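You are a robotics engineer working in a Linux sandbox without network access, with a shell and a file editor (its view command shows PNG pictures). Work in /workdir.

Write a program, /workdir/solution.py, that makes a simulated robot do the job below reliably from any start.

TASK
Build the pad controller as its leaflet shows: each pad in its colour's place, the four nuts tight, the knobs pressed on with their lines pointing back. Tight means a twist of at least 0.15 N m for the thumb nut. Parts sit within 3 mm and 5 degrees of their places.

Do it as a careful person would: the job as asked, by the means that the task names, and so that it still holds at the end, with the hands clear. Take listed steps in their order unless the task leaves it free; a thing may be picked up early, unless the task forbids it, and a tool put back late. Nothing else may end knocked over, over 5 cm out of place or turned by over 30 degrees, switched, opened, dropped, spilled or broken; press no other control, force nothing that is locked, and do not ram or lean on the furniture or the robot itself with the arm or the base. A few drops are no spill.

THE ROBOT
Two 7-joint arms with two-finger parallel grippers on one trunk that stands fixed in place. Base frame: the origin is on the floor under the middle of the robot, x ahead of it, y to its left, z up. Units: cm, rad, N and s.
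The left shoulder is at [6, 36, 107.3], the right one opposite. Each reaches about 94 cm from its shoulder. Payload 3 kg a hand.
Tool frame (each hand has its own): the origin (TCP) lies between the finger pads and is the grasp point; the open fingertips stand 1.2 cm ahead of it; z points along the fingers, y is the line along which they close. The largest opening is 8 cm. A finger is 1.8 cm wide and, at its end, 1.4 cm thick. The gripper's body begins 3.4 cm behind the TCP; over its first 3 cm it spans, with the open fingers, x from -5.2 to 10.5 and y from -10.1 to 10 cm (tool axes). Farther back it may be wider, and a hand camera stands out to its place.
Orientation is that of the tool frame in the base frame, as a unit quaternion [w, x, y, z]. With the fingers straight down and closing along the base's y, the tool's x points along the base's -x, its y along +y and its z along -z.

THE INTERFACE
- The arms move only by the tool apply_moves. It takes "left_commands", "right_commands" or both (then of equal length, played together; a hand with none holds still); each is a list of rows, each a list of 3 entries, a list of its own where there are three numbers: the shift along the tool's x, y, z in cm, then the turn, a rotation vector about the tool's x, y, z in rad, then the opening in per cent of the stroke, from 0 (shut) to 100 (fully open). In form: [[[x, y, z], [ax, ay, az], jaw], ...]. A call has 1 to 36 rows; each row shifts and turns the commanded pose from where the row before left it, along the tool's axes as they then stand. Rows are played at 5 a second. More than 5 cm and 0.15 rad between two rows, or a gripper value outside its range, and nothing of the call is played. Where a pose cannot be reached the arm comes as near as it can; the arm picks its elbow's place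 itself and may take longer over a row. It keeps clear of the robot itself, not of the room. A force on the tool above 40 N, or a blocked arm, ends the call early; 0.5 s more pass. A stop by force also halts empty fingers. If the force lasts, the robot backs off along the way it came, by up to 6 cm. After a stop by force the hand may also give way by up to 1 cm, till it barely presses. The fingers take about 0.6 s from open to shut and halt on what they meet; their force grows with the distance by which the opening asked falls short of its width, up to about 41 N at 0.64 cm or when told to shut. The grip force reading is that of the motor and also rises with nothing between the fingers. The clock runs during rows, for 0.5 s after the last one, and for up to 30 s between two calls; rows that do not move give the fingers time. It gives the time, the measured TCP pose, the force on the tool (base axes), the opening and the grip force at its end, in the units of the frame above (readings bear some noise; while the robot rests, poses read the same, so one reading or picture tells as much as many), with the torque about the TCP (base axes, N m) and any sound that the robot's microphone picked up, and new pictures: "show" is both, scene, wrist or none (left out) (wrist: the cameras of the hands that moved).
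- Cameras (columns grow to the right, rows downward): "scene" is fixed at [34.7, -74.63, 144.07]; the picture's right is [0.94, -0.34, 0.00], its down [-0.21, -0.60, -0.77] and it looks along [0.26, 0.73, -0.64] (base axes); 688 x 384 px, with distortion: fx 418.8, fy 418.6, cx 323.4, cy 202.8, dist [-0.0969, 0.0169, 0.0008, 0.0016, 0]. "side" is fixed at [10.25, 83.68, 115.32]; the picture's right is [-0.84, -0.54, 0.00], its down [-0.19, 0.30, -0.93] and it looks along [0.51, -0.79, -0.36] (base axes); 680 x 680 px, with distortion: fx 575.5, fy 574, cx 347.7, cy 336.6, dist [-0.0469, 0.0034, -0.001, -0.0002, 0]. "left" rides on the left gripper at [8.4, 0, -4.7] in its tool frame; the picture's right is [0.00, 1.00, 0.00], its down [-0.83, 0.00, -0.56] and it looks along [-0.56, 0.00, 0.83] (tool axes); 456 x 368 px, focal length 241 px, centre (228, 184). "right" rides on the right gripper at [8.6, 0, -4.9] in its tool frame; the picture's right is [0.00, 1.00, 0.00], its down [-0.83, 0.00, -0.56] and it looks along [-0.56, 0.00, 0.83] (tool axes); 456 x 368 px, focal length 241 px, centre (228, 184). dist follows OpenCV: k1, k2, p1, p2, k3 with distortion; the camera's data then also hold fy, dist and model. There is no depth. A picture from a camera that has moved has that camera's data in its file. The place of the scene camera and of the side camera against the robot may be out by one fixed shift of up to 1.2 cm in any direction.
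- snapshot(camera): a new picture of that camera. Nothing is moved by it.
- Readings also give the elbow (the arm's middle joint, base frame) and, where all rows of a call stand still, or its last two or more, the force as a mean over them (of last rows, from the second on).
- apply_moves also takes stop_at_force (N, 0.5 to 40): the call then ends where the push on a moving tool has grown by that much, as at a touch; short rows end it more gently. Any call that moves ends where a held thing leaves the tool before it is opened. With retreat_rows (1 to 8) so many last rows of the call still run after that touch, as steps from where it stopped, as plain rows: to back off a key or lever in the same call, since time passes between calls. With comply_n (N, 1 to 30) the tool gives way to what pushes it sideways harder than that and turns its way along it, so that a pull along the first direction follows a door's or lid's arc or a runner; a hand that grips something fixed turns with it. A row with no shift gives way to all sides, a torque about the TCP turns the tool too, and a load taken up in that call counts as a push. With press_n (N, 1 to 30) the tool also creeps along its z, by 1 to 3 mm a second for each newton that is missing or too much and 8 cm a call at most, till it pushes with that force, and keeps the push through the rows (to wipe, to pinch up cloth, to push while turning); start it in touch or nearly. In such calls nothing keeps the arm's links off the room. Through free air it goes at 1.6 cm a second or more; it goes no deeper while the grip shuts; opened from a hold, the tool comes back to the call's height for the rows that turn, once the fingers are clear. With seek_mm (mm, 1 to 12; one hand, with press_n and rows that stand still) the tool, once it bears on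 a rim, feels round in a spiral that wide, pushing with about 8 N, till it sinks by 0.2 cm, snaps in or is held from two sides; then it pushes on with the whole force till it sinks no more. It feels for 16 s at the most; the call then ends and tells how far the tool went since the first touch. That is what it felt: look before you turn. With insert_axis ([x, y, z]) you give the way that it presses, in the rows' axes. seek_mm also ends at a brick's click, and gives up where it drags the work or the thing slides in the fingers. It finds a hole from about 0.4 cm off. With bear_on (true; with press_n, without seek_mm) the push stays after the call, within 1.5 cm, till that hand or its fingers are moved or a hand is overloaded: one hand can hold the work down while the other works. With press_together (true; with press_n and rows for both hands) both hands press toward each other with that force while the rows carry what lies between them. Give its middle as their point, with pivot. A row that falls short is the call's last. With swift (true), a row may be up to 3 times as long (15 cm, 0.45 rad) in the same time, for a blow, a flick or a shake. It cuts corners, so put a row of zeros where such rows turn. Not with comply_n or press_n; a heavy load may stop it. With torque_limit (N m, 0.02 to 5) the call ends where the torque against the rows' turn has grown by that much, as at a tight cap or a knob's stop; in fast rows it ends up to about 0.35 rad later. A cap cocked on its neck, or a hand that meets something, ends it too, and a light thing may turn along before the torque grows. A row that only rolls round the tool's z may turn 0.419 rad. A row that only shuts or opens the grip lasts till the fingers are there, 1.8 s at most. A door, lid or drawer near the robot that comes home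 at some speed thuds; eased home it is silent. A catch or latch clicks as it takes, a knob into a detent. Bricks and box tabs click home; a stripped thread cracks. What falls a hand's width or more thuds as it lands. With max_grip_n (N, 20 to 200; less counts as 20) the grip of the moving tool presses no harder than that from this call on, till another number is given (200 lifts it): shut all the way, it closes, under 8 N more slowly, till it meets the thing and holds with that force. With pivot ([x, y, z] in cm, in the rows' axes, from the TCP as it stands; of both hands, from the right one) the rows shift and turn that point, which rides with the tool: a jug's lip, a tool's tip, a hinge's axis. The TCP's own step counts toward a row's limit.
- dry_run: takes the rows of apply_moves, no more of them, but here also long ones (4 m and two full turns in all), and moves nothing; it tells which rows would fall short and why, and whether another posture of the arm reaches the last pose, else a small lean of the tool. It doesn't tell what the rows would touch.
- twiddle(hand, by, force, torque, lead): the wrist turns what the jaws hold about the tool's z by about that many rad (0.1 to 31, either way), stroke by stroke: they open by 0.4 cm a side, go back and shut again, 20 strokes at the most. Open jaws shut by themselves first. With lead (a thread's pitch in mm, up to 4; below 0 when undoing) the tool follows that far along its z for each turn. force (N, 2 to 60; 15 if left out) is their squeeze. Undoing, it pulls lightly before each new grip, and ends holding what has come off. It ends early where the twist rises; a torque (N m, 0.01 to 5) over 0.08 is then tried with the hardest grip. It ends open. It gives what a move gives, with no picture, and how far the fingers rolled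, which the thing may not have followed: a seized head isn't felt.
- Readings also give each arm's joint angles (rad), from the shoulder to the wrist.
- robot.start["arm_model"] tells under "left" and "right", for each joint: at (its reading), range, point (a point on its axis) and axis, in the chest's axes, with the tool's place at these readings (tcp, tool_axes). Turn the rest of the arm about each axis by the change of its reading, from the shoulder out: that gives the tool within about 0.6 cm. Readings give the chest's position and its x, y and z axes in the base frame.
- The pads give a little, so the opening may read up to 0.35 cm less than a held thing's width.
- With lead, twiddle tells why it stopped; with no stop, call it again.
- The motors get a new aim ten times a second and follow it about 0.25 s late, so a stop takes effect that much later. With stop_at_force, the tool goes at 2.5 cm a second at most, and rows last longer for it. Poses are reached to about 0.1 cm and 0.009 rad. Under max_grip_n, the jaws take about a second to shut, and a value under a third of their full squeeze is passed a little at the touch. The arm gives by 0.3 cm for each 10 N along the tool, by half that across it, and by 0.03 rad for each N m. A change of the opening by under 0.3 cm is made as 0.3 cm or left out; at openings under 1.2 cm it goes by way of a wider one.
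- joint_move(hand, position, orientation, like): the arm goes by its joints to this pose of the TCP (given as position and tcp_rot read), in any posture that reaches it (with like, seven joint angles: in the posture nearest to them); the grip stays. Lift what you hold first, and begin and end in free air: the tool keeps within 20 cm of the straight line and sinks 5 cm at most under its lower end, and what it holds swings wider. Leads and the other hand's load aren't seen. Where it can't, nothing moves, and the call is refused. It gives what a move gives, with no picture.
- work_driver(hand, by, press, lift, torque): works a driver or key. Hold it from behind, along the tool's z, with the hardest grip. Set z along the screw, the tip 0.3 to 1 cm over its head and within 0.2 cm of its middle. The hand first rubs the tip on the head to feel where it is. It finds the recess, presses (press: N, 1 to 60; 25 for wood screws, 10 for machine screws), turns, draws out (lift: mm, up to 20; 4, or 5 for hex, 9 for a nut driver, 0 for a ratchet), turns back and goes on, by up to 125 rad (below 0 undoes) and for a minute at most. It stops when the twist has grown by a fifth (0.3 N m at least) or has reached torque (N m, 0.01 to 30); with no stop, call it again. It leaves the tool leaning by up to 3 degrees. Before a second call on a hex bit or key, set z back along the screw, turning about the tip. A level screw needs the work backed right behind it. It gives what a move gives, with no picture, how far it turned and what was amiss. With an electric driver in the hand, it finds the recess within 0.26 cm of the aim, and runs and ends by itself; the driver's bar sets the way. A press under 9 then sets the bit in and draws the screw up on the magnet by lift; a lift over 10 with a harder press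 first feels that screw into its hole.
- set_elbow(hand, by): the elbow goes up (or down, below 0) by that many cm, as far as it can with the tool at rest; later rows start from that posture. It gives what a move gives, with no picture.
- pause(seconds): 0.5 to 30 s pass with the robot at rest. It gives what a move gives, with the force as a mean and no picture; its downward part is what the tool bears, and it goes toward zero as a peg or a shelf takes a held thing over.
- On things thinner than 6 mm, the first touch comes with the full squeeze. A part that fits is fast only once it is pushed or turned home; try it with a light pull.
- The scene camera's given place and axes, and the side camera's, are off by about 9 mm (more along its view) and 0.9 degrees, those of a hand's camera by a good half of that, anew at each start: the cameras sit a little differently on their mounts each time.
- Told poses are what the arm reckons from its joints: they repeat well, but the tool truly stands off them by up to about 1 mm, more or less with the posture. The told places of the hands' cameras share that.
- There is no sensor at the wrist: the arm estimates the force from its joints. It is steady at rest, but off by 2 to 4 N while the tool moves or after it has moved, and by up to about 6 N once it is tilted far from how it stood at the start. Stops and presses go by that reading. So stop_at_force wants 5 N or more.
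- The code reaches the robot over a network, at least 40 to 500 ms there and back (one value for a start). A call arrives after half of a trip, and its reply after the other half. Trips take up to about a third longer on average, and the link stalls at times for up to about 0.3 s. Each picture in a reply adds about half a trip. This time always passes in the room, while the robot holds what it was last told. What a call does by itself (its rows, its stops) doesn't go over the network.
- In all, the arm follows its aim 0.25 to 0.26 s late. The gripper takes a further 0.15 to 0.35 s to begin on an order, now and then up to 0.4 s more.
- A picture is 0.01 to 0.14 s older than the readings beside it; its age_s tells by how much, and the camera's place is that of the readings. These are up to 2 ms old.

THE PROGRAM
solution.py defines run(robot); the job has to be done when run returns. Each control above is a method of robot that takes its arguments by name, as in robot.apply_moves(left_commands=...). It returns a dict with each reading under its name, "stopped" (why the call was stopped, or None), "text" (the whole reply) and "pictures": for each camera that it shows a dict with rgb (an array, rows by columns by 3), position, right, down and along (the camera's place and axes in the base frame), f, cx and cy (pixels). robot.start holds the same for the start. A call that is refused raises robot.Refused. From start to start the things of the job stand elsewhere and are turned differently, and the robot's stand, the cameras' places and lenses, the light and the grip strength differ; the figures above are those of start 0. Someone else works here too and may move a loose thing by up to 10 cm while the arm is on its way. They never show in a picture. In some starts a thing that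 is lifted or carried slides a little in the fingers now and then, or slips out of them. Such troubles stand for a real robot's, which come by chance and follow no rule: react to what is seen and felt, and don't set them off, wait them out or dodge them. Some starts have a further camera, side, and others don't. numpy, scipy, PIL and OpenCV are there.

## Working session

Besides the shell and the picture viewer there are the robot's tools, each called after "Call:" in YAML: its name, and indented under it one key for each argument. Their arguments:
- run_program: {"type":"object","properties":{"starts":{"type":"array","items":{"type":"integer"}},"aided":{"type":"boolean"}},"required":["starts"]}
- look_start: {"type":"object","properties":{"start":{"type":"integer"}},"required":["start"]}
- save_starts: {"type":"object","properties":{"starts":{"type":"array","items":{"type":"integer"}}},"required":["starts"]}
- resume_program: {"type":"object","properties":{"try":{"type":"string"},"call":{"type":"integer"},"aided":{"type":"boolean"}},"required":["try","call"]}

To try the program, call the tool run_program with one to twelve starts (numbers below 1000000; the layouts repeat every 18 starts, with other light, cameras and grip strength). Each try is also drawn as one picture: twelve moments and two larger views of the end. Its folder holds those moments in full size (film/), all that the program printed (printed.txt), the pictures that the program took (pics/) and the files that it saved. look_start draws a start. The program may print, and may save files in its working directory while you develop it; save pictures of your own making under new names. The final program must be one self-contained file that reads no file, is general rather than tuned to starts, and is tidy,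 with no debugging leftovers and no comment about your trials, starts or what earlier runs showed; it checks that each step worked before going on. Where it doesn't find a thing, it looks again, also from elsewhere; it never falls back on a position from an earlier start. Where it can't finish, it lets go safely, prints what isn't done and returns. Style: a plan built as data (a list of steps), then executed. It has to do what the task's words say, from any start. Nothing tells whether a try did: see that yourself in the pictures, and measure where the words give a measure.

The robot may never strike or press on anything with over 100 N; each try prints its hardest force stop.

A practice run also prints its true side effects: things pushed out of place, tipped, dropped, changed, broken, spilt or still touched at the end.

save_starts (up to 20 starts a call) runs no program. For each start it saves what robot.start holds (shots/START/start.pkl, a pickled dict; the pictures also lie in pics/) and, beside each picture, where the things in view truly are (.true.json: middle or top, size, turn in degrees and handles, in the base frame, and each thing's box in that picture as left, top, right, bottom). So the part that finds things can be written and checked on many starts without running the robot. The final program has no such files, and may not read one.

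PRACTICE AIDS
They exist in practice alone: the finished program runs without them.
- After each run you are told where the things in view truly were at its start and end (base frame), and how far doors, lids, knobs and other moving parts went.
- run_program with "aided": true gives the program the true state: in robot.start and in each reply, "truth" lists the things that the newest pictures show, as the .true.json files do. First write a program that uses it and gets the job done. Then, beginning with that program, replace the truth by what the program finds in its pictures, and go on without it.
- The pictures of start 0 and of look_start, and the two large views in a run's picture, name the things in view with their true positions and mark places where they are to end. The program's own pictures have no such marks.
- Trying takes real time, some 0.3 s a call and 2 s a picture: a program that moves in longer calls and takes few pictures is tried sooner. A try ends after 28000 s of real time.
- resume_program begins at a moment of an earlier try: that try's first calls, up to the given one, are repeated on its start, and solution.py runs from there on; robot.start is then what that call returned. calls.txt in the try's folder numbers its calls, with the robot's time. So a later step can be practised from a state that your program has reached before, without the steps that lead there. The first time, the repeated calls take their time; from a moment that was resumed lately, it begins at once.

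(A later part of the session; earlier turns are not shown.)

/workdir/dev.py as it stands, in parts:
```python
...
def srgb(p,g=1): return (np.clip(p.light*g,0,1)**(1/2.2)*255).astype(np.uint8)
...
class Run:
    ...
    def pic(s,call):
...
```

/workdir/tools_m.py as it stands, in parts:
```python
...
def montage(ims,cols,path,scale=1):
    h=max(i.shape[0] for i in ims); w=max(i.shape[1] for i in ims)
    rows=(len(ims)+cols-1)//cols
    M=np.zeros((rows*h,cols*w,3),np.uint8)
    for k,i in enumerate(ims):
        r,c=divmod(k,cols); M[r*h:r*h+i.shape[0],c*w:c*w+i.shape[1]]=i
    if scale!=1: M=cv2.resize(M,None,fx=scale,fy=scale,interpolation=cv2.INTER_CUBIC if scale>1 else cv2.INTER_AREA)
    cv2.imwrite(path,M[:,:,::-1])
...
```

```bash
cd /workdir; grep -v "    mv\|  pic" runs/033_start58/log.txt | awk '$1>=280 && $1<=640' | cut -c1-220 | head -120
```

```text
 280   fit measure 352 [69.597 3.031 75.760 y-1.578 t0.000 0.000] d [-0.006  0.083  0.   ] 0.003 share 0.96 528
 280   fit measure 48 [69.639 3.013 75.600 y-1.576 t0.000 0.000] d [ 0.041 -0.018  0.   ] 0.001 share 0.89 128
 280 == seat pad 2 572.5
 280 > examine left purple[69.250 22.500 74.000 y-0.000 t0.000 0.000]?0
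 282   part examine purple [69.306 22.487 74.000 y1.554 t0.000 0.000] d [0.001 0.    0.   ] 0.000 share 1.00 59 true [69.3 22.4 74.7] -91.0 tilt 0 [74.0, 75.5]
 282 > pick left purple[69.305 22.487 74.000 y1.554 t0.000 0.000]?0 0.4
 284   part pick purple [69.355 22.442 74.000 y1.556 t0.000 0.000] d [ 0.05  -0.045  0.   ] 0.002 share 0.52 35 true [69.3 22.4 74.7] -91.0 tilt 0 [74.0, 75.5]
 288 > bring_over left (-2.2, 0.0) 2.7 [0.    1.571 3.142 4.712]
 290   inhand purple  [-0.015 -0.     1.622] d [-0.    -0.     0.025] [ 0.  0. -0.]
 290   fit bring_over 352 [69.574 2.992 75.749 y-1.577 t0.000 0.000] d [-0.024 -0.038 -0.011] 0.001 share 0.83 74
 290 > fit_on left [69.587 5.192 75.749 y-0.006 t0.000 0.000] 1.65 0.17
 304 == seat pad 3 611.2
 304 > examine left purple[54.895 18.230 74.000 y0.367 t0.000 0.000]?0
 306   part examine purple [54.901 18.114 74.000 y0.384 t0.000 0.000] d [0. 0. 0.] -0.000 share 1.00 59 true [54.9 18.1 74.7] -68.0 tilt 0 [74.0, 75.5]
 306 > pick left purple[54.901 18.114 74.000 y0.384 t0.000 0.000]?0 0.4
 308   part pick purple [54.931 18.062 74.000 y0.351 t0.000 0.000] d [ 0.03  -0.052  0.   ] -0.033 share 0.70 48 true [54.9 18.1 74.7] -68.0 tilt 0 [74.0, 75.5]
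 312 > bring_over left (2.2, 0.0) 2.7 [0.    1.571 3.142 4.712]
 312 DROP purple 4 7
 314 !! the purple has slipped out of the fingers
 314 == recover
 314 > retrieve left purple [59.291 12.901 82.18 ]
 316 > examine left purple[58.520 10.090 74.000 y1.011 t0.000 0.000]?2
 324   anyway purple [58.784 10.251 75.629 y-2.111 t0.055 -0.010] tilt 3.09 share 0.71 189 true [54.9 18.1 75.7] -68.0 tilt 0 [75.0, 76.5]
 324 > measure left
 330   fit measure 352 [69.599 3.067 75.760 y-1.578 t0.000 0.000] d [0.025 0.075 0.   ] -0.001 share 0.95 491
 330   fit measure 48 [69.636 3.024 75.600 y-1.578 t0.000 0.000] d [ 0.037 -0.044  0.   ] -0.000 share 0.89 128
 330 == seat pad 3 669.2
 330 > examine left purple[58.784 10.251 75.629 y-2.111 t0.055 -0.010]?1
 339   anyway purple [58.796 10.235 75.613 y-2.110 t0.039 0.001] tilt 3.10 share 0.71 189 true [54.9 18.1 75.7] -68.0 tilt 0 [75.0, 76.5]
 339 > pick left purple[58.796 10.235 75.613 y-2.110 t0.039 0.001]?1 0.4
 342   part pick purple [58.785 10.227 75.613 y-2.126 t0.039 -0.000] d [-0.011 -0.008  0.   ] -0.016 share 0.72 51 true [54.9 18.1 75.7] -68.0 tilt 0 [75.0, 76.5]
 346 > set_aside left left
 356 > examine left purple[56.000 4.750 74.000 y-0.025 t0.000 0.000]?1
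 364   anyway purple [56.023 3.751 75.611 y3.135 t0.021 0.012] tilt 3.12 share 0.78 211 true [56.   4.6 75.5] 90.0 tilt 137 [73.8, 77.2]
 364 > pick left purple[56.023 3.751 75.611 y3.135 t0.021 0.012]?1 0.4
 366   part pick purple [55.973 3.762 75.611 y3.139 t0.021 0.012] d [-0.05   0.011  0.   ] 0.004 share 0.75 53 true [56.   4.6 75.5] 90.0 tilt 137 [73.8, 77.2]
 370 > set_aside left left
 379 > examine left purple[55.750 -2.750 74.000 y-1.572 t0.000 -0.000]?1
 387   anyway purple [55.795 -3.707 75.596 y-1.576 t0.006 0.015] tilt 3.13 share 0.83 225 true [55.8 -3.7 74.7] -180.0 tilt 180 [74.0, 75.5]
 387 > pick left purple[55.795 -3.707 75.596 y-1.576 t0.006 0.015]?1 0.4
 389   part pick purple [55.737 -3.683 75.596 y-1.559 t0.006 0.015] d [-0.058  0.024  0.   ] 0.017 share 0.66 47 true [55.8 -3.7 74.7] -180.0 tilt 180 [74.0, 75.5]
 393 > set_aside left left
 402 > examine left purple[55.500 3.000 74.000 y-0.236 t0.000 0.000]?1
 410   anyway purple [55.313 2.057 75.617 y-1.842 t0.004 -0.004] tilt 3.14 share 0.86 231 true [55.3  2.  74.7] -105.0 tilt 180 [74.0, 75.5]
 410 > pick left purple[55.313 2.057 75.617 y-1.842 t0.004 -0.004]?1 0.4
 412   part pick purple [55.280 2.048 75.617 y-1.828 t0.004 -0.004] d [-0.033 -0.009  0.   ] 0.014 share 0.76 54 true [55.3  2.  74.7] -105.0 tilt 180 [74.0, 75.5]
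 416 > set_aside left left
 425 > examine left purple[56.250 19.000 74.000 y-1.293 t0.000 0.000]?1
 433   anyway purple [55.343 18.715 75.636 y0.263 t-0.000 0.044] tilt 3.10 share 0.84 228 true [55.3 18.7 74.7] -75.0 tilt 180 [74.0, 75.5]
 433 > pick left purple[55.343 18.715 75.636 y0.263 t-0.000 0.044]?1 0.4
 435   part pick purple [55.317 18.779 75.636 y0.256 t0.000 0.044] d [-0.026  0.064  0.   ] -0.006 share 0.86 61 true [55.3 18.7 74.7] -75.0 tilt 180 [74.0, 75.5]
 439 > set_aside left left
 448 > examine left purple[57.750 5.250 74.000 y0.258 t0.000 0.000]?1
 456   anyway purple [57.606 5.930 75.625 y0.253 t0.019 -0.004] tilt 3.12 share 0.81 216 true [57.8  5.3 75.4] -75.0 tilt 146 [73.9, 77.0]
 456 > pick left purple[57.606 5.930 75.625 y0.253 t0.019 -0.004]?1 0.4
 458   part pick purple [57.606 5.930 75.625 y0.253 t0.019 -0.004] d [0. 0. 0.] 0.000 share 0.00 0 true [56.5 -1.2 74.7] -80.0 tilt 180 [74.0, 75.5]
 458 !! the purple isn't as it was seen
 458 == recover
 459 > measure left
 465   fit measure 352 [69.591 3.054 75.760 y-1.578 t0.000 0.000] d [-0.008 -0.013  0.   ] 0.000 share 0.96 494
 465   fit measure 48 [69.627 3.034 75.600 y-1.579 t0.000 0.000] d [ 0.036 -0.021  0.   ] -0.001 share 0.89 128
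 465 == seat pad 3 985.3
 465 > examine left purple[57.606 5.930 75.625 y0.253 t0.019 -0.004]?1
 467 > examine left purple[56.543 -1.433 74.000 y0.046 t0.000 0.000]?1
 476   anyway purple [56.563 -1.208 75.596 y-1.394 t0.018 0.003] tilt 3.12 share 0.79 211 true [56.5 -1.2 74.7] -80.0 tilt 180 [74.0, 75.5]
 476 > pick left purple[56.563 -1.208 75.596 y-1.394 t0.018 0.003]?1 0.4
 478   part pick purple [56.509 -1.185 75.596 y-1.399 t0.018 0.003] d [-0.054  0.023  0.   ] -0.005 share 0.62 44 true [56.5 -1.2 74.7] -80.0 tilt 180 [74.0, 75.5]
 482 > set_aside left left
 491 > examine left purple[54.750 5.250 74.000 y-0.269 t0.000 0.000]?1
 499   anyway purple [54.483 4.358 75.611 y-1.846 t0.000 0.002] tilt 3.14 share 0.86 230 true [54.7  5.2 75.5] -15.0 tilt 137 [73.8, 77.2]
 499 > pick left purple[54.483 4.358 75.611 y-1.846 t0.000 0.002]?1 0.4
 502   part pick purple [54.489 4.343 75.611 y-1.835 t0.000 0.002] d [ 0.006 -0.015  0.   ] 0.011 share 0.54 38 true [54.7  5.2 75.5] -15.0 tilt 137 [73.8, 77.2]
 506 > set_aside left left
 515 > examine left purple[54.750 -2.250 74.000 y-0.249 t0.000 0.000]?1
 523   anyway purple [54.552 -3.201 75.607 y2.872 t0.001 0.002] tilt 3.14 share 0.85 229 true [54.5 -3.2 74.7] 75.0 tilt 180 [74.0, 75.5]
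 523 > pick left purple[54.552 -3.201 75.607 y2.872 t0.001 0.002]?1 0.4
 525   part pick purple [54.493 -3.204 75.607 y2.874 t0.001 0.002] d [-0.059 -0.004  0.   ] 0.002 share 0.62 44 true [54.5 -3.2 74.7] 75.0 tilt 180 [74.0, 75.5]
 529 > set_aside left left
 538 > examine left purple[55.500 3.500 74.000 y-1.835 t0.000 -0.000]?1
 546   anyway purple [55.318 2.574 75.612 y2.870 t0.005 -0.002] tilt 3.14 share 0.89 239 true [55.3  2.5 74.7] 165.0 tilt 180 [74.0, 75.5]
 546 > pick left purple[55.318 2.574 75.612 y2.870 t0.005 -0.002]?1 0.4
 548   part pick purple [55.290 2.542 75.612 y2.883 t0.005 -0.001] d [-0.028 -0.032  0.   ] 0.013 share 0.80 57 true [55.3  2.5 74.7] 165.0 tilt 180 [74.0, 75.5]
 552 > set_aside left left
 561 > examine left purple[57.750 -3.500 74.000 y-2.865 t0.000 -0.000]?1
 569   anyway purple [57.976 -4.200 75.593 y-1.306 t0.014 0.014] tilt 3.12 share 0.75 202 true [57.8 -3.6 75.4] -165.0 tilt 146 [73.9, 77.0]
 569 > pick left purple[57.976 -4.200 75.593 y-1.306 t0.014 0.014]?1 0.4
 571   part pick purple [57.910 -4.174 75.593 y-1.306 t0.014 0.014] d [-0.067  0.025  0.   ] 0.001 share 0.73 52 true [57.8 -3.6 75.4] -165.0 tilt 146 [73.9, 77.0]
 575 > set_aside left left
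 584 > examine left purple[56.500 2.250 74.000 y-0.005 t0.000 0.000]?1
 592   anyway purple [56.503 1.236 75.625 y-1.580 t0.018 0.023] tilt 3.11 share 0.84 228 true [56.5  2.1 75.5] -90.0 tilt 137 [73.8, 77.2]
 592 > pick left purple[56.503 1.236 75.625 y-1.580 t0.018 0.023]?1 0.4
 594   part pick purple [56.465 1.239 75.625 y-1.586 t0.018 0.023] d [-0.038  0.003  0.   ] -0.006 share 0.76 54 true [56.5  2.1 75.5] -90.0 tilt 137 [73.8, 77.2]
 598 > set_aside left left
 607 > examine left purple[57.750 18.500 74.000 y-1.320 t0.000 0.000]?1
 615   anyway purple [56.829 18.230 75.639 y-1.310 t-0.003 0.039] tilt 3.10 share 0.80 216 true [57.7 18.5 75.5] -75.0 tilt 137 [73.8, 77.2]
 615 > pick left purple[56.829 18.230 75.639 y-1.310 t-0.003 0.039]?1 0.4
 617   part pick purple [56.819 18.249 75.639 y-1.304 t-0.003 0.039] d [-0.01   0.019  0.   ] 0.006 share 0.82 58 true [57.7 18.5 75.5] -75.0 tilt 137 [73.8, 77.2]
 621 > set_aside left left
 630 > examine left purple[68.750 21.750 74.000 y0.529 t0.000 0.000]?1
 639   anyway purple [68.239 21.422 75.642 y-2.604 t-0.014 0.001] tilt 3.13 share 0.84 224 true [68.2 21.4 74.7] 30.0 tilt 180 [74.0, 75.5]
 639 > pick left purple[68.239 21.422 75.642 y-2.604 t-0.014 0.001]?1 0.4
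```

```bash
cd /workdir; awk '$1>=339 && $1<=357' runs/033_start58/log.txt | cut -c1-200; echo; grep "anyway" runs/033_start59/log.txt | cut -c1-200 | head -70
```

```text
 339   pic left look<examine [57.510 9.200 84.757 y0.761 t0.007 0.005]
 339   anyway purple [58.796 10.235 75.613 y-2.110 t0.039 0.001] tilt 3.10 share 0.71 189 true [54.9 18.1 75.7] -68.0 tilt 0 [75.0, 76.5]
 339 > pick left purple[58.796 10.235 75.613 y-2.110 t0.039 0.001]?1 0.4
 341     mv l travel [57.25 11.12 78.81] e [-0.01 -0.04 -0.11] [ 0.003 -0.001 -0.   ] F [-0.6 -0.2 -0.6] w 3.65 g 0.2 q 0.4 0.6 0.0 2.4 -0.2 -0.2 -3.0
 342   pic left pick<g [57.270 11.100 78.867 y2.601 t0.375 -0.220]
 342   part pick purple [58.785 10.227 75.613 y-2.126 t0.039 -0.000] d [-0.011 -0.008  0.   ] -0.016 share 0.72 51 true [54.9 18.1 75.7] -68.0 tilt 0 [75.0, 76.5]
 343     mv l pick [57.71 10.86 77.74] e [-0.03 -0.   -0.01] [ 0.003 -0.001 -0.   ] F [ 0.4 -0.2 -2.7] w 3.65 g 0.1 q 0.4 0.6 0.0 2.3 -0.2 -0.2 -3.0
 344     mv l pick [58.56 10.31 75.81] e [ 0.   -0.06  0.05] [ 0.003 -0.001 -0.   ] F [-0.3  0.9  0.3] w 3.65 g 0.1 q 0.4 0.7 -0.0 2.3 -0.2 -0.3 -3.0
 345     mv l set_jaw [58.54 10.29 75.75] e [-0.02 -0.08 -0.01] [-0.007 -0.    -0.003] F [-1.6  0.  -1.5] w 3.15 g 20.0 q 0.4 0.7 0.0 2.3 -0.3 -0.3 -3.0
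 346     mv l pick [58.53 10.36 76.78] e [-0.03 -0.01  0.02] [-0.008 -0.    -0.001] F [-1.3 -0.1 -2.1] w 3.15 g 19.7 q 0.4 0.7 0.0 2.3 -0.3 -0.2 -3.0
 346 > set_aside left left
 348     mv l travel [56.02  5.13 77.96] e [ 0.01 -0.03  0.04] [-0.002  0.001 -0.003] F [-1.7 -0.9 -0.3] w 3.15 g 19.3 q 0.1 0.6 0.4 2.1 0.1 0.3 -1.3
 349     mv l lower [56.03  5.12 77.61] e [ 0.02 -0.03  0.01] [-0.001  0.    -0.001] F [-0.6 -0.3  0.9] w 3.15 g 19.8 q 0.1 0.6 0.4 2.1 0.1 0.3 -1.3
 350     mv l lower [55.98  5.16 77.26] e [-0.02 -0.01  0.01] [-0.001  0.    -0.001] F [ 0.  -0.7 -0.1] w 3.15 g 19.6 q 0.1 0.7 0.4 2.1 0.1 0.3 -1.3
 351     mv l lower [55.99  5.19 76.86] e [-0.02  0.02 -0.04] [-0.001  0.    -0.001] F [-0.2  1.5  0.3] w 3.15 g 20.2 q 0.1 0.7 0.4 2.1 0.1 0.3 -1.3
 352     mv l lower [56.02  5.18 76.54] e [ 0.    0.03 -0.01] [-0.001  0.    -0.001] F [-2.1  0.1 -0.8] w 3.15 g 20.3 q 0.1 0.7 0.4 2.1 0.1 0.3 -1.3
 353     mv l lower [56.03  5.19 76.39] e [0.02 0.05 0.17] [-0.001  0.    -0.001] F [-0.8 -0.3  2.2] w 3.15 g 20.4 q 0.1 0.7 0.4 2.1 0.1 0.3 -1.3
 354     mv l set_jaw [56.01  5.18 76.16] e [-0.    0.04 -0.06] [-0.001  0.    -0.001] F [-1.6 -1.2 -0.3] w 4.14 g 0.0 q 0.1 0.7 0.4 2.1 0.1 0.2 -1.3
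 355     mv l release [56.05  5.35 76.95] e [ 0.04 -0.03 -0.04] [-0.001  0.    -0.001] F [-0.8 -0.8 -1.7] w 4.14 g 0.1 q 0.1 0.7 0.4 2.1 0.1 0.3 -1.3
 356     mv l release [56.    6.4  80.06] e [-0.02  0.07  0.02] [-0.001  0.    -0.001] F [ 0.  -0.9 -0.8] w 4.14 g 0.0 q 0.0 0.6 0.4 2.2 0.1 0.3 -1.3
 356 > examine left purple[56.000 4.750 74.000 y-0.025 t0.000 0.000]?1
 357     mv l travel [56.02  0.29 89.87] e [ 0.03 -0.06  0.02] [ 0.    -0.001  0.006] F [0.  0.  0.8] w 8.02 g 0.0 q 0.6 0.7 0.2 1.6 -0.5 1.4 -0.6

  57   anyway red [56.005 -8.485 73.931 y-2.441 t-0.006 0.014] tilt 0.02 share 0.99 264 true [56.  -8.5 74.7] -140.0 tilt 0 [74.0, 75.5]
 297   anyway purple [67.977 5.681 75.728 y0.005 t0.043 0.058] tilt 0.07 share 0.79 210 true [68.   5.7 76.5] 90.0 tilt 0 [75.8, 77.3]
 454   anyway yellow [62.928 8.918 77.706 y-3.130 t0.020 0.022] tilt 3.11 share 0.83 224 true [62.9  8.9 76.8] 90.0 tilt 180 [76.1, 77.6]
 484   anyway yellow [56.022 6.169 75.615 y-3.136 t0.021 0.019] tilt 3.11 share 0.93 251 true [56.   6.2 74.7] 90.0 tilt 180 [74.0, 75.5]
 507   anyway yellow [55.758 -1.265 75.611 y-3.140 t0.005 0.018] tilt 3.12 share 0.92 249 true [55.8 -1.3 74.7] 180.0 tilt 180 [74.0, 75.5]
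 530   anyway yellow [55.543 -8.793 75.595 y-1.575 t0.001 0.025] tilt 3.12 share 0.96 258 true [55.5 -7.9 75.5] -90.0 tilt 136 [73.8, 77.2]
 553   anyway yellow [55.259 -15.921 75.586 y-1.566 t0.002 0.010] tilt 3.13 share 0.95 257 true [ 55.3 -15.   75.5] 0.0 tilt 137 [73.8, 77.2]
 576   anyway yellow [55.282 -10.251 75.588 y-3.137 t0.002 -0.013] tilt 3.13 share 0.97 259 true [ 55.3 -10.3  74.7] 90.0 tilt 180 [74.0, 75.5]
 599   anyway yellow [55.030 -17.525 75.597 y-3.135 t-0.007 0.021] tilt 3.12 share 0.99 266 true [ 55.  -17.5  74.7] 180.0 tilt 180 [74.0, 75.5]
 622   anyway yellow [55.027 -11.822 75.585 y-3.136 t-0.001 -0.012] tilt 3.13 share 0.94 252 true [ 55.  -10.8  75.5] -90.0 tilt 132 [73.8, 77.3]
 645   anyway yellow [54.833 -19.073 75.588 y2.618 t-0.005 -0.004] tilt 3.13 share 0.93 248 true [ 54.8 -19.1  74.7] -30.0 tilt 180 [74.0, 75.5]
 668   anyway yellow [57.801 -13.583 75.586 y-2.880 t-0.023 0.007] tilt 3.12 share 0.93 250 true [ 57.8 -13.6  74.7] 15.0 tilt 180 [74.0, 75.5]
 691   anyway yellow [55.533 -8.198 75.586 y-1.579 t-0.003 0.011] tilt 3.13 share 0.96 258 true [55.5 -7.3 75.5] 90.0 tilt 137 [73.8, 77.2]
 714   anyway yellow [55.321 -15.475 75.592 y-3.134 t-0.007 0.016] tilt 3.12 share 0.93 251 true [ 55.3 -15.5  74.7] 180.0 tilt 180 [74.0, 75.5]
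 737   anyway yellow [55.010 -9.686 75.598 y-3.135 t0.002 -0.010] tilt 3.13 share 0.99 265 true [55.  -8.8 75.5] -90.0 tilt 137 [73.8, 77.2]
 760   anyway yellow [55.033 -17.041 75.572 y-1.556 t0.001 0.019] tilt 3.12 share 0.93 251 true [ 55.  -17.   74.7] 0.0 tilt 180 [74.0, 75.5]
 783   anyway yellow [55.024 -11.329 75.578 y-3.136 t0.003 -0.008] tilt 3.13 share 0.96 256 true [ 55.  -11.3  74.7] 90.0 tilt 180 [74.0, 75.5]
 814   anyway yellow [54.680 -18.694 75.574 y-2.095 t0.002 0.003] tilt 3.14 share 0.95 255 true [ 55.2 -17.8  75.5] 150.0 tilt 132 [73.8, 77.3]
 837   anyway yellow [57.839 -13.284 75.603 y-2.875 t-0.017 -0.001] tilt 3.12 share 0.90 244 true [ 57.8 -13.3  74.7] -165.0 tilt 180 [74.0, 75.5]
 856   anyway yellow [61.445 -11.581 75.129 y-2.574 t-0.357 0.592] tilt 0.76 share 0.92 256 true [ 61.1 -11.1  75.7] -148.0 tilt 44 [74.0, 77.4]
 872   anyway yellow [61.417 -11.586 75.203 y-2.591 t-0.375 0.587] tilt 0.77 share 0.95 264 true [ 61.1 -11.1  75.7] -148.0 tilt 44 [74.0, 77.4]
 895   anyway yellow [55.569 -13.593 74.051 y-2.620 t0.007 -0.012] tilt 0.01 share 0.97 257 true [ 55.6 -13.6  74.7] -150.0 tilt 0 [74.0, 75.5]
1090   anyway nut [59.631 -23.956 75.381 y0.744 t-0.006 -0.015] tilt 3.13 share 0.91 204 true [ 55.6 -28.9  75.7] 70.0 tilt 0 [75.0, 76.5]
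1120   anyway nut [59.642 -23.932 75.369 y-2.450 t-0.002 0.001] tilt 3.14 share 0.93 208 true [ 55.6 -28.9  75.7] 70.0 tilt 0 [75.0, 76.5]
1241   anyway nut [59.649 -23.942 75.383 y3.069 t0.012 -0.002] tilt 3.13 share 0.92 206 true [ 55.6 -28.9  75.7] 70.0 tilt 0 [75.0, 76.5]
1265   anyway nut [54.448 -19.640 75.367 y-2.083 t0.010 0.009] tilt 3.13 share 0.93 208 true [ 54.4 -19.7  74.7] -69.0 tilt 180 [74.0, 75.5]
1281   anyway nut [54.470 -19.637 75.369 y-2.387 t-0.003 -0.002] tilt 3.14 share 0.88 197 true [ 54.4 -19.7  74.7] -69.0 tilt 180 [74.0, 75.5]
1304   anyway nut [59.349 -18.340 74.933 y2.473 t0.540 0.841] tilt 1.54 share 0.73 155 true [ 59.7 -17.7  75. ] -33.0 tilt 90 [73.6, 76.3]
1327   anyway nut [55.273 -20.787 74.270 y2.236 t0.143 0.607] tilt 0.67 share 0.96 215 true [ 55.4 -20.3  74.9] 26.0 tilt 39 [73.5, 76.3]
1461   anyway nut [74.278 -32.147 75.005 y-0.776 t0.599 0.797] tilt 1.65 share 0.74 140 true [ 74.7 -31.6  75. ] -36.0 tilt 90 [73.7, 76.3]
1486   anyway nut [58.553 -17.200 74.349 y2.266 t0.017 0.645] tilt 0.70 share 0.84 204 true [ 58.5 -16.8  74.9] -24.0 tilt 43 [73.5, 76.4]
1509   anyway nut [55.532 -11.983 74.052 y0.782 t-0.014 -0.004] tilt 0.01 share 0.90 202 true [ 55.5 -12.   74.7] -32.0 tilt 0 [74.0, 75.5]
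1528   anyway nut [61.474 17.501 76.827 y1.674 t0.982 -0.038] tilt 1.39 share 0.23 43 true [63.  17.3 77.7] 2.0 tilt 90 [76.6, 78.8]
1565   anyway nut [62.245 17.276 77.514 y1.582 t-0.127 -0.089] tilt 2.99 share 0.23 56 true [63.  17.3 77.7] 2.0 tilt 90 [76.6, 78.8]
1592   anyway nut [62.038 17.445 76.171 y1.669 t0.158 -0.004] tilt 0.16 share 0.20 50 true [63.  17.3 77.7] 2.0 tilt 90 [76.6, 78.8]
1619   anyway nut [61.508 16.976 76.861 y1.532 t0.986 0.109] tilt 1.44 share 0.26 49 true [63.  17.3 77.7] 2.0 tilt 90 [76.6, 78.8]
1649   anyway nut [61.755 17.427 77.043 y1.774 t0.978 -0.008] tilt 1.36 share 0.27 52 true [63.  17.3 77.7] 2.0 tilt 90 [76.6, 78.8]
1676   anyway nut [62.223 17.193 77.398 y1.552 t-0.158 -0.043] tilt 2.98 share 0.21 52 true [63.  17.3 77.7] 2.0 tilt 90 [76.6, 78.8]
1703   anyway nut [62.581 17.480 76.266 y0.054 t-0.554 -0.046] tilt 0.59 share 0.20 50 true [63.  17.3 77.7] 2.0 tilt 90 [76.6, 78.8]
1730   anyway nut [62.403 17.188 76.150 y2.396 t-0.100 0.206] tilt 0.23 share 0.19 47 true [63.  17.3 77.7] 2.0 tilt 90 [76.6, 78.8]
1760   anyway nut [62.465 17.873 77.288 y0.825 t-0.791 0.596] tilt 1.71 share 0.09 18 true [63.  17.3 77.7] 2.0 tilt 90 [76.6, 78.8]
1787   anyway nut [62.178 17.363 76.346 y1.118 t-0.163 0.089] tilt 0.19 share 0.19 47 true [63.  17.3 77.7] 2.0 tilt 90 [76.6, 78.8]
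1814   anyway nut [61.650 17.396 77.120 y1.888 t0.995 0.057] tilt 1.48 share 0.25 48 true [63.  17.3 77.7] 2.0 tilt 90 [76.6, 78.8]
1841   anyway nut [61.953 18.108 76.789 y0.539 t0.601 -0.724] tilt 1.22 share 0.22 51 true [63.  17.3 77.7] 2.0 tilt 90 [76.6, 78.8]
1868   anyway nut [61.652 16.944 77.489 y-0.121 t0.405 0.174] tilt 2.68 share 0.25 62 true [63.  17.3 77.7] 2.0 tilt 90 [76.6, 78.8]
1895   anyway nut [62.686 16.673 76.235 y-3.084 t-0.300 0.501] tilt 0.62 share 0.28 69 true [63.  17.3 77.7] 2.0 tilt 90 [76.6, 78.8]
1925   anyway nut [62.998 18.004 77.818 y2.968 t0.007 -0.997] tilt 1.64 share 0.79 167 true [63.  17.3 77.7] 2.0 tilt 90 [76.6, 78.8]
1955   anyway nut [55.748 17.507 74.018 y-1.631 t-0.017 -0.015] tilt 0.02 share 0.94 210 true [55.7 17.5 74.7] -5.0 tilt 0 [74.0, 75.5]
2070   anyway knob [74.335 41.565 73.994 y2.114 t-0.018 -0.013] tilt 0.02 share 0.95 217 true [74.3 41.6 74.9] 121.0 tilt 0 [74.0, 75.8]
2162   anyway knob [78.055 37.867 75.028 y-2.419 t0.670 -0.742] tilt 1.55 share 0.97 175 true [72.9 13.2 77.7] -89.0 tilt 0 [76.8, 78.6]
2177   anyway knob [78.060 37.889 74.995 y-1.597 t0.667 -0.744] tilt 1.54 share 0.96 172 true [72.9 13.2 77.7] -89.0 tilt 0 [76.8, 78.6]
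2200   anyway knob [73.067 38.956 74.987 y-0.996 t0.701 -0.713] tilt 1.54 share 0.96 170 true [72.9 13.2 77.7] -89.0 tilt 0 [76.8, 78.6]
2223   anyway knob [68.620 42.247 73.993 y-2.604 t-0.038 0.012] tilt 0.04 share 0.97 222 true [72.9 13.2 77.7] -89.0 tilt 0 [76.8, 78.6]
```

```bash
cd /workdir; for s in 60 65; do echo ---- $s; n=$(grep -n "== tighten nut 3" runs/033_start$s/log.txt | head -1 | cut -d: -f1); tail -n +$n runs/033_start$s/log.txt | grep -v "    mv\|  pic" | cut -c1-200 | head -48; done; grep -n "DROP" runs/033_start60/log.txt
```

```text
---- 60
 882 == tighten nut 3 1787.3
 919 > examine left nut[46.452 9.591 74.000 y1.564 t0.000 0.000]?3
 919 > unwind
 961 > examine left nut[75.629 11.399 76.700 y0.127 t0.000 0.000]?3
 982 > examine left nut[66.287 7.515 76.700 y1.332 t0.000 0.000]?1
 991   anyway nut [65.037 5.360 77.266 y1.587 t0.588 0.463] tilt 0.85 share 0.16 35 true [66.2  7.5 77.6] 0.0 tilt 0 [76.9, 78.4]
1028 > examine right nut[75.207 -6.273 76.700 y1.561 t0.000 0.000]?3
1030 > unwind
1070 > examine right nut[75.304 -5.937 76.700 y1.440 t0.000 0.000]?3
1109 > examine right nut[75.146 -6.784 76.700 y1.574 t0.000 0.000]?2
1148 > examine left nut[75.485 11.981 76.700 y0.003 t0.000 0.000]?3
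1150 > unwind
1190 > examine right nut[75.226 -5.520 76.700 y1.562 t0.000 0.000]?3
1229 > examine left nut[47.239 0.574 74.000 y0.218 t0.000 0.000]?3
1268 > examine left nut[46.213 9.771 74.000 y1.561 t0.000 0.000]?3
1307 > examine left nut[46.218 9.550 74.000 y1.515 t0.000 0.000]?3
1346 > examine right nut[75.184 -6.274 76.700 y1.557 t0.000 0.000]?3
1348 > unwind
1388 > examine left nut[49.620 -22.859 74.000 y-0.001 t0.000 0.000]?3
1427 > examine left nut[75.565 11.972 76.700 y1.569 t0.000 0.000]?3
1429 !! no nut could be taken up as it is needed
1429 == recover
1429 > measure left
1429 > unwind
1438   fit measure 404 [69.698 3.172 76.700 y-1.568 t0.000 0.000] d [0.013 0.075 0.   ] 0.008 share 0.97 560
1438 == tighten nut 3 2861.8
1475 > examine right nut[75.187 -4.717 76.700 y1.559 t0.000 0.000]?3
1514 > examine left nut[75.601 11.390 76.700 y0.003 t0.000 0.000]?3
1553 > examine right nut[75.217 -6.281 76.700 y1.556 t0.000 0.000]?3
1555 > unwind
1577 > examine left nut[66.287 7.553 76.700 y1.196 t0.000 0.000]?1
1616 > examine left nut[75.485 12.024 76.700 y1.569 t0.000 0.000]?3
1618 > unwind
1658 > examine right nut[76.017 -5.929 76.700 y1.202 t0.000 0.000]?3
1697 > examine right nut[75.170 -5.531 76.700 y1.455 t0.000 0.000]?3
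1736 > examine right nut[75.209 -5.800 76.700 y1.556 t0.000 0.000]?3
1775 > examine left nut[46.399 9.415 74.000 y1.234 t0.000 0.000]?3
1814 > examine right nut[75.119 -6.285 76.700 y1.564 t0.000 0.000]?3
1816 > unwind
1856 > examine right nut[75.168 -6.249 76.700 y1.558 t0.000 0.000]?3
1895 > examine right nut[75.086 -5.572 76.700 y1.557 t0.000 0.000]?3
1934 > examine left nut[43.596 20.967 74.000 y1.549 t0.000 0.000]?3
1973 > examine left nut[46.259 9.636 74.000 y1.389 t0.000 0.000]?3
1975 !! no nut could be taken up as it is needed
1975 == recover
1975 > measure left
1981   fit measure 404 [69.648 3.179 76.700 y-1.568 t0.000 0.000] d [-0.049  0.007  0.   ] -0.001 share 0.98 601
1981 == tighten nut 3 3897.4
---- 65
 951 == tighten nut 3 2362.5
 951 > examine right nut[87.962 -37.329 74.000 y0.789 t0.000 0.000]?0
 953   part examine nut [87.878 -37.262 74.000 y0.948 t0.000 0.000] d [-0.001 -0.001  0.   ] -0.025 share 0.95 38 true [ 87.9 -37.3  74.7] 84.0 tilt 0 [74.0, 75.5]
 953 > pick right nut[87.880 -37.261 74.000 y0.972 t0.000 0.000]?0 0.4
 955   part pick nut [87.950 -37.282 74.000 y0.918 t0.000 0.000] d [ 0.07 -0.02  0.  ] -0.055 share 0.93 56 true [ 87.9 -37.3  74.7] 84.0 tilt 0 [74.0, 75.5]
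 959 > set_aside right right
 968 > examine right nut[80.500 -38.250 74.000 y0.995 t0.000 0.000]?0
 970   part examine nut [80.511 -38.188 74.000 y0.522 t0.000 0.000] d [-0.001 -0.001  0.   ] -0.008 share 1.00 40 true [ 80.5 -38.3  74.7] 89.0 tilt 0 [74.0, 75.5]
 970 > pick right nut[80.512 -38.187 74.000 y0.530 t0.000 0.000]?0 0.4
 972   part pick nut [80.512 -38.215 74.000 y0.523 t0.000 0.000] d [-0.    -0.029  0.   ] -0.007 share 0.93 57 true [ 80.5 -38.3  74.7] 89.0 tilt 0 [74.0, 75.5]
 976 > bring_over right (-11.1, -5.0) 2.6 [0.    0.262 0.524 0.785 1.047 1.309 1.571 1.833 2.094 2.356 2.618 2.88  3.142 3.403 3.665 3.927 4.189 4.451 4.712 4.974 5.236 5.498 5.76  6.021]
 976 DROP nut 17 20
 978 !! the nut has slipped out of the fingers
 978 == recover
 978 > retrieve right nut [62.999 -5.123 80.16 ]
 980 > examine left nut[74.990 12.333 76.160 y1.283 t0.000 0.000]?2
 987 > measure right
 994   fit measure 404 [68.079 -6.866 76.700 y-1.568 t0.000 0.000] d [-0.    -0.002  0.   ] 0.002 share 0.99 570
 994 == tighten nut 3 2474.4
 994 > examine right nut[91.255 -4.289 74.000 y0.732 t0.000 0.000]?1
1015 > examine left nut[92.530 15.356 74.000 y0.017 t0.000 0.000]?2
1038 > examine left nut[90.867 15.158 74.000 y0.325 t0.000 0.000]?2
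1059 > examine left nut[90.818 15.122 74.000 y0.830 t0.000 0.000]?2
1080 > examine right nut[63.068 -19.411 74.000 y1.566 t0.000 0.000]?2
1101 > examine left nut[90.895 15.099 74.000 y0.003 t0.000 0.000]?2
1122 > examine right nut[69.781 -19.367 74.000 y0.040 t0.000 0.000]?2
1124 > unwind
1146 > examine right nut[73.642 -16.797 76.700 y0.002 t0.000 0.000]?2
1167 > examine right nut[91.329 -8.097 74.000 y0.028 t0.000 0.000]?2
1190 > examine right nut[91.322 -8.074 74.000 y0.046 t0.000 0.000]?2
1213 > examine right nut[91.376 -8.215 74.000 y0.059 t0.000 0.000]?2
1236 > examine right nut[91.404 -7.967 74.000 y0.043 t0.000 0.000]?2
1257 > examine right nut[91.403 -7.991 74.000 y0.043 t0.000 0.000]?2
1280 > examine right nut[91.398 -8.164 74.000 y0.057 t0.000 0.000]?2
1283 !! no nut could be taken up as it is needed
1283 == recover
1283 > measure right
1290   fit measure 404 [68.069 -6.853 76.700 y-1.569 t0.000 0.000] d [-0.011  0.013  0.   ] -0.000 share 0.99 568
1290 == tighten nut 3 3216.3
1309 > examine right nut[91.367 -8.017 74.000 y0.041 t0.000 0.000]?2
1312 > unwind
1334 > examine right nut[91.313 -8.009 74.000 y0.036 t0.000 0.000]?2
1357 > examine right nut[91.391 -8.079 74.000 y0.053 t0.000 0.000]?2
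1380 > examine right nut[91.414 -8.102 74.000 y0.057 t0.000 0.000]?2
1403 > examine right nut[91.385 -8.155 74.000 y0.052 t0.000 0.000]?2
1426 > examine right nut[91.426 -7.988 74.000 y0.034 t0.000 0.000]?2
1447 > examine right nut[91.322 -8.149 74.000 y0.069 t0.000 0.000]?2
1470 > examine right nut[91.312 -8.239 74.000 y0.074 t0.000 0.000]?2
176: 141 DROP board 1 4
341: 253 DROP purple 2 5
481: 352 DROP red 4 7
662: 480 DROP plate 8 11
784: 560 DROP nut 6 9
```

```bash
cd /workdir; grep "fit measure 404" runs/033_start65/log.txt | cut -c1-100 | awk 'NR<6 || NR%2==0'; grep -n "STOP" runs/033_start65/log.txt | head; awk '$1>=560 && $1<=580' runs/033_start60/log.txt | grep -v "   mv" | cut -c1-200; cat > t1.py <<'E'
from dev import *
r=Run('033_start60');c=[k for k in r.pics if 982<k<=991];r2=Run('033_start65');c2=[k for k in r2.pics if 978<k<=987];print(c,c2)
montage([srgb(r.pic(k),1.3)[::-1,::-1] for k in c[:4]]+[srgb(r2.pic(k),1.3)[::-1,::-1] for k in c2[:4]],4,'/workdir/tmp/m1.png',1.0)
E
python t1.py
```

```text
 672   fit measure 404 [68.085 -6.831 76.700 y-1.570 t0.000 0.000] d [-0.02   0.009  0.   ] 0.000 sh
 994   fit measure 404 [68.079 -6.866 76.700 y-1.568 t0.000 0.000] d [-0.    -0.002  0.   ] 0.002 sh
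1290   fit measure 404 [68.069 -6.853 76.700 y-1.569 t0.000 0.000] d [-0.011  0.013  0.   ] -0.000 s
1614   fit measure 404 [68.092 -6.879 76.700 y-1.569 t0.000 0.000] d [ 0.023 -0.026  0.   ] -0.000 s
1924   fit measure 404 [67.789 -6.935 76.700 y-1.504 t0.000 0.000] d [-0.303 -0.056  0.   ] 0.065 sh
1930   fit measure 404 [57.888 -6.892 76.700 y-0.992 t0.000 0.000] d [-0.112  0.108  0.   ] 0.003 sh
2563   fit measure 404 [57.883 -6.900 76.700 y-0.992 t0.000 0.000] d [ 0.014 -0.011  0.   ] -0.001 s
1018: 759   STOP twiddle the twist at the wrist rose to the torque asked for None
1099: 848   STOP twiddle the twist at the wrist rose to the torque asked for None
1183: 938   STOP twiddle the twist at the wrist rose to the torque asked for None
 560 > bring_over left (-11.1, 5.0) 2.6 [0.    0.262 0.524 0.785 1.047 1.309 1.571 1.833 2.094 2.356 2.618 2.88  3.142 3.403 3.665 3.927 4.189 4.451 4.712 4.974 5.236 5.498 5.76  6.021]
 560 DROP nut 6 9
 562 !! the nut has slipped out of the fingers
 562 == recover
 562 > retrieve left nut [67.23   8.217 79.95 ]
 564   pic left look<retrieve [70.110 11.600 93.095 y0.886 t-0.361 -0.438]
 564 > examine left nut[66.148 7.565 76.700 y1.613 t0.000 0.000]?1
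 566   pic left look<examine [69.000 10.920 92.525 y0.887 t-0.360 -0.438]
 566 > examine left nut[75.998 14.608 76.700 y0.733 t0.000 0.000]?3
 568   pic left look<examine [77.310 18.850 92.505 y1.278 t-0.163 -0.541]
 571   pic left look<examine [77.870 14.780 87.425 y-3.077 t0.001 0.005]
 573   pic left look<examine [75.680 15.980 87.525 y-1.074 t-0.006 0.001]
 575   pic left look<examine [75.480 13.450 87.465 y0.917 t0.005 -0.000]
 575   anyway nut [75.848 14.440 76.596 y2.354 t0.413 0.458] tilt 0.66 share 0.05 13 true [66.1  7.5 77.6] 0.0 tilt 0 [76.9, 78.4]
 577   pic left look<retrieve [63.070 6.980 93.155 y0.294 t-0.095 -0.026]
 577 > examine right nut[74.787 -7.709 76.700 y0.008 t0.000 0.000]?3
 580   pic right look<examine [73.120 -3.740 92.421 y1.960 t0.216 -0.523]
[984, 987, 989, 991] [980, 983, 985, 987]
```

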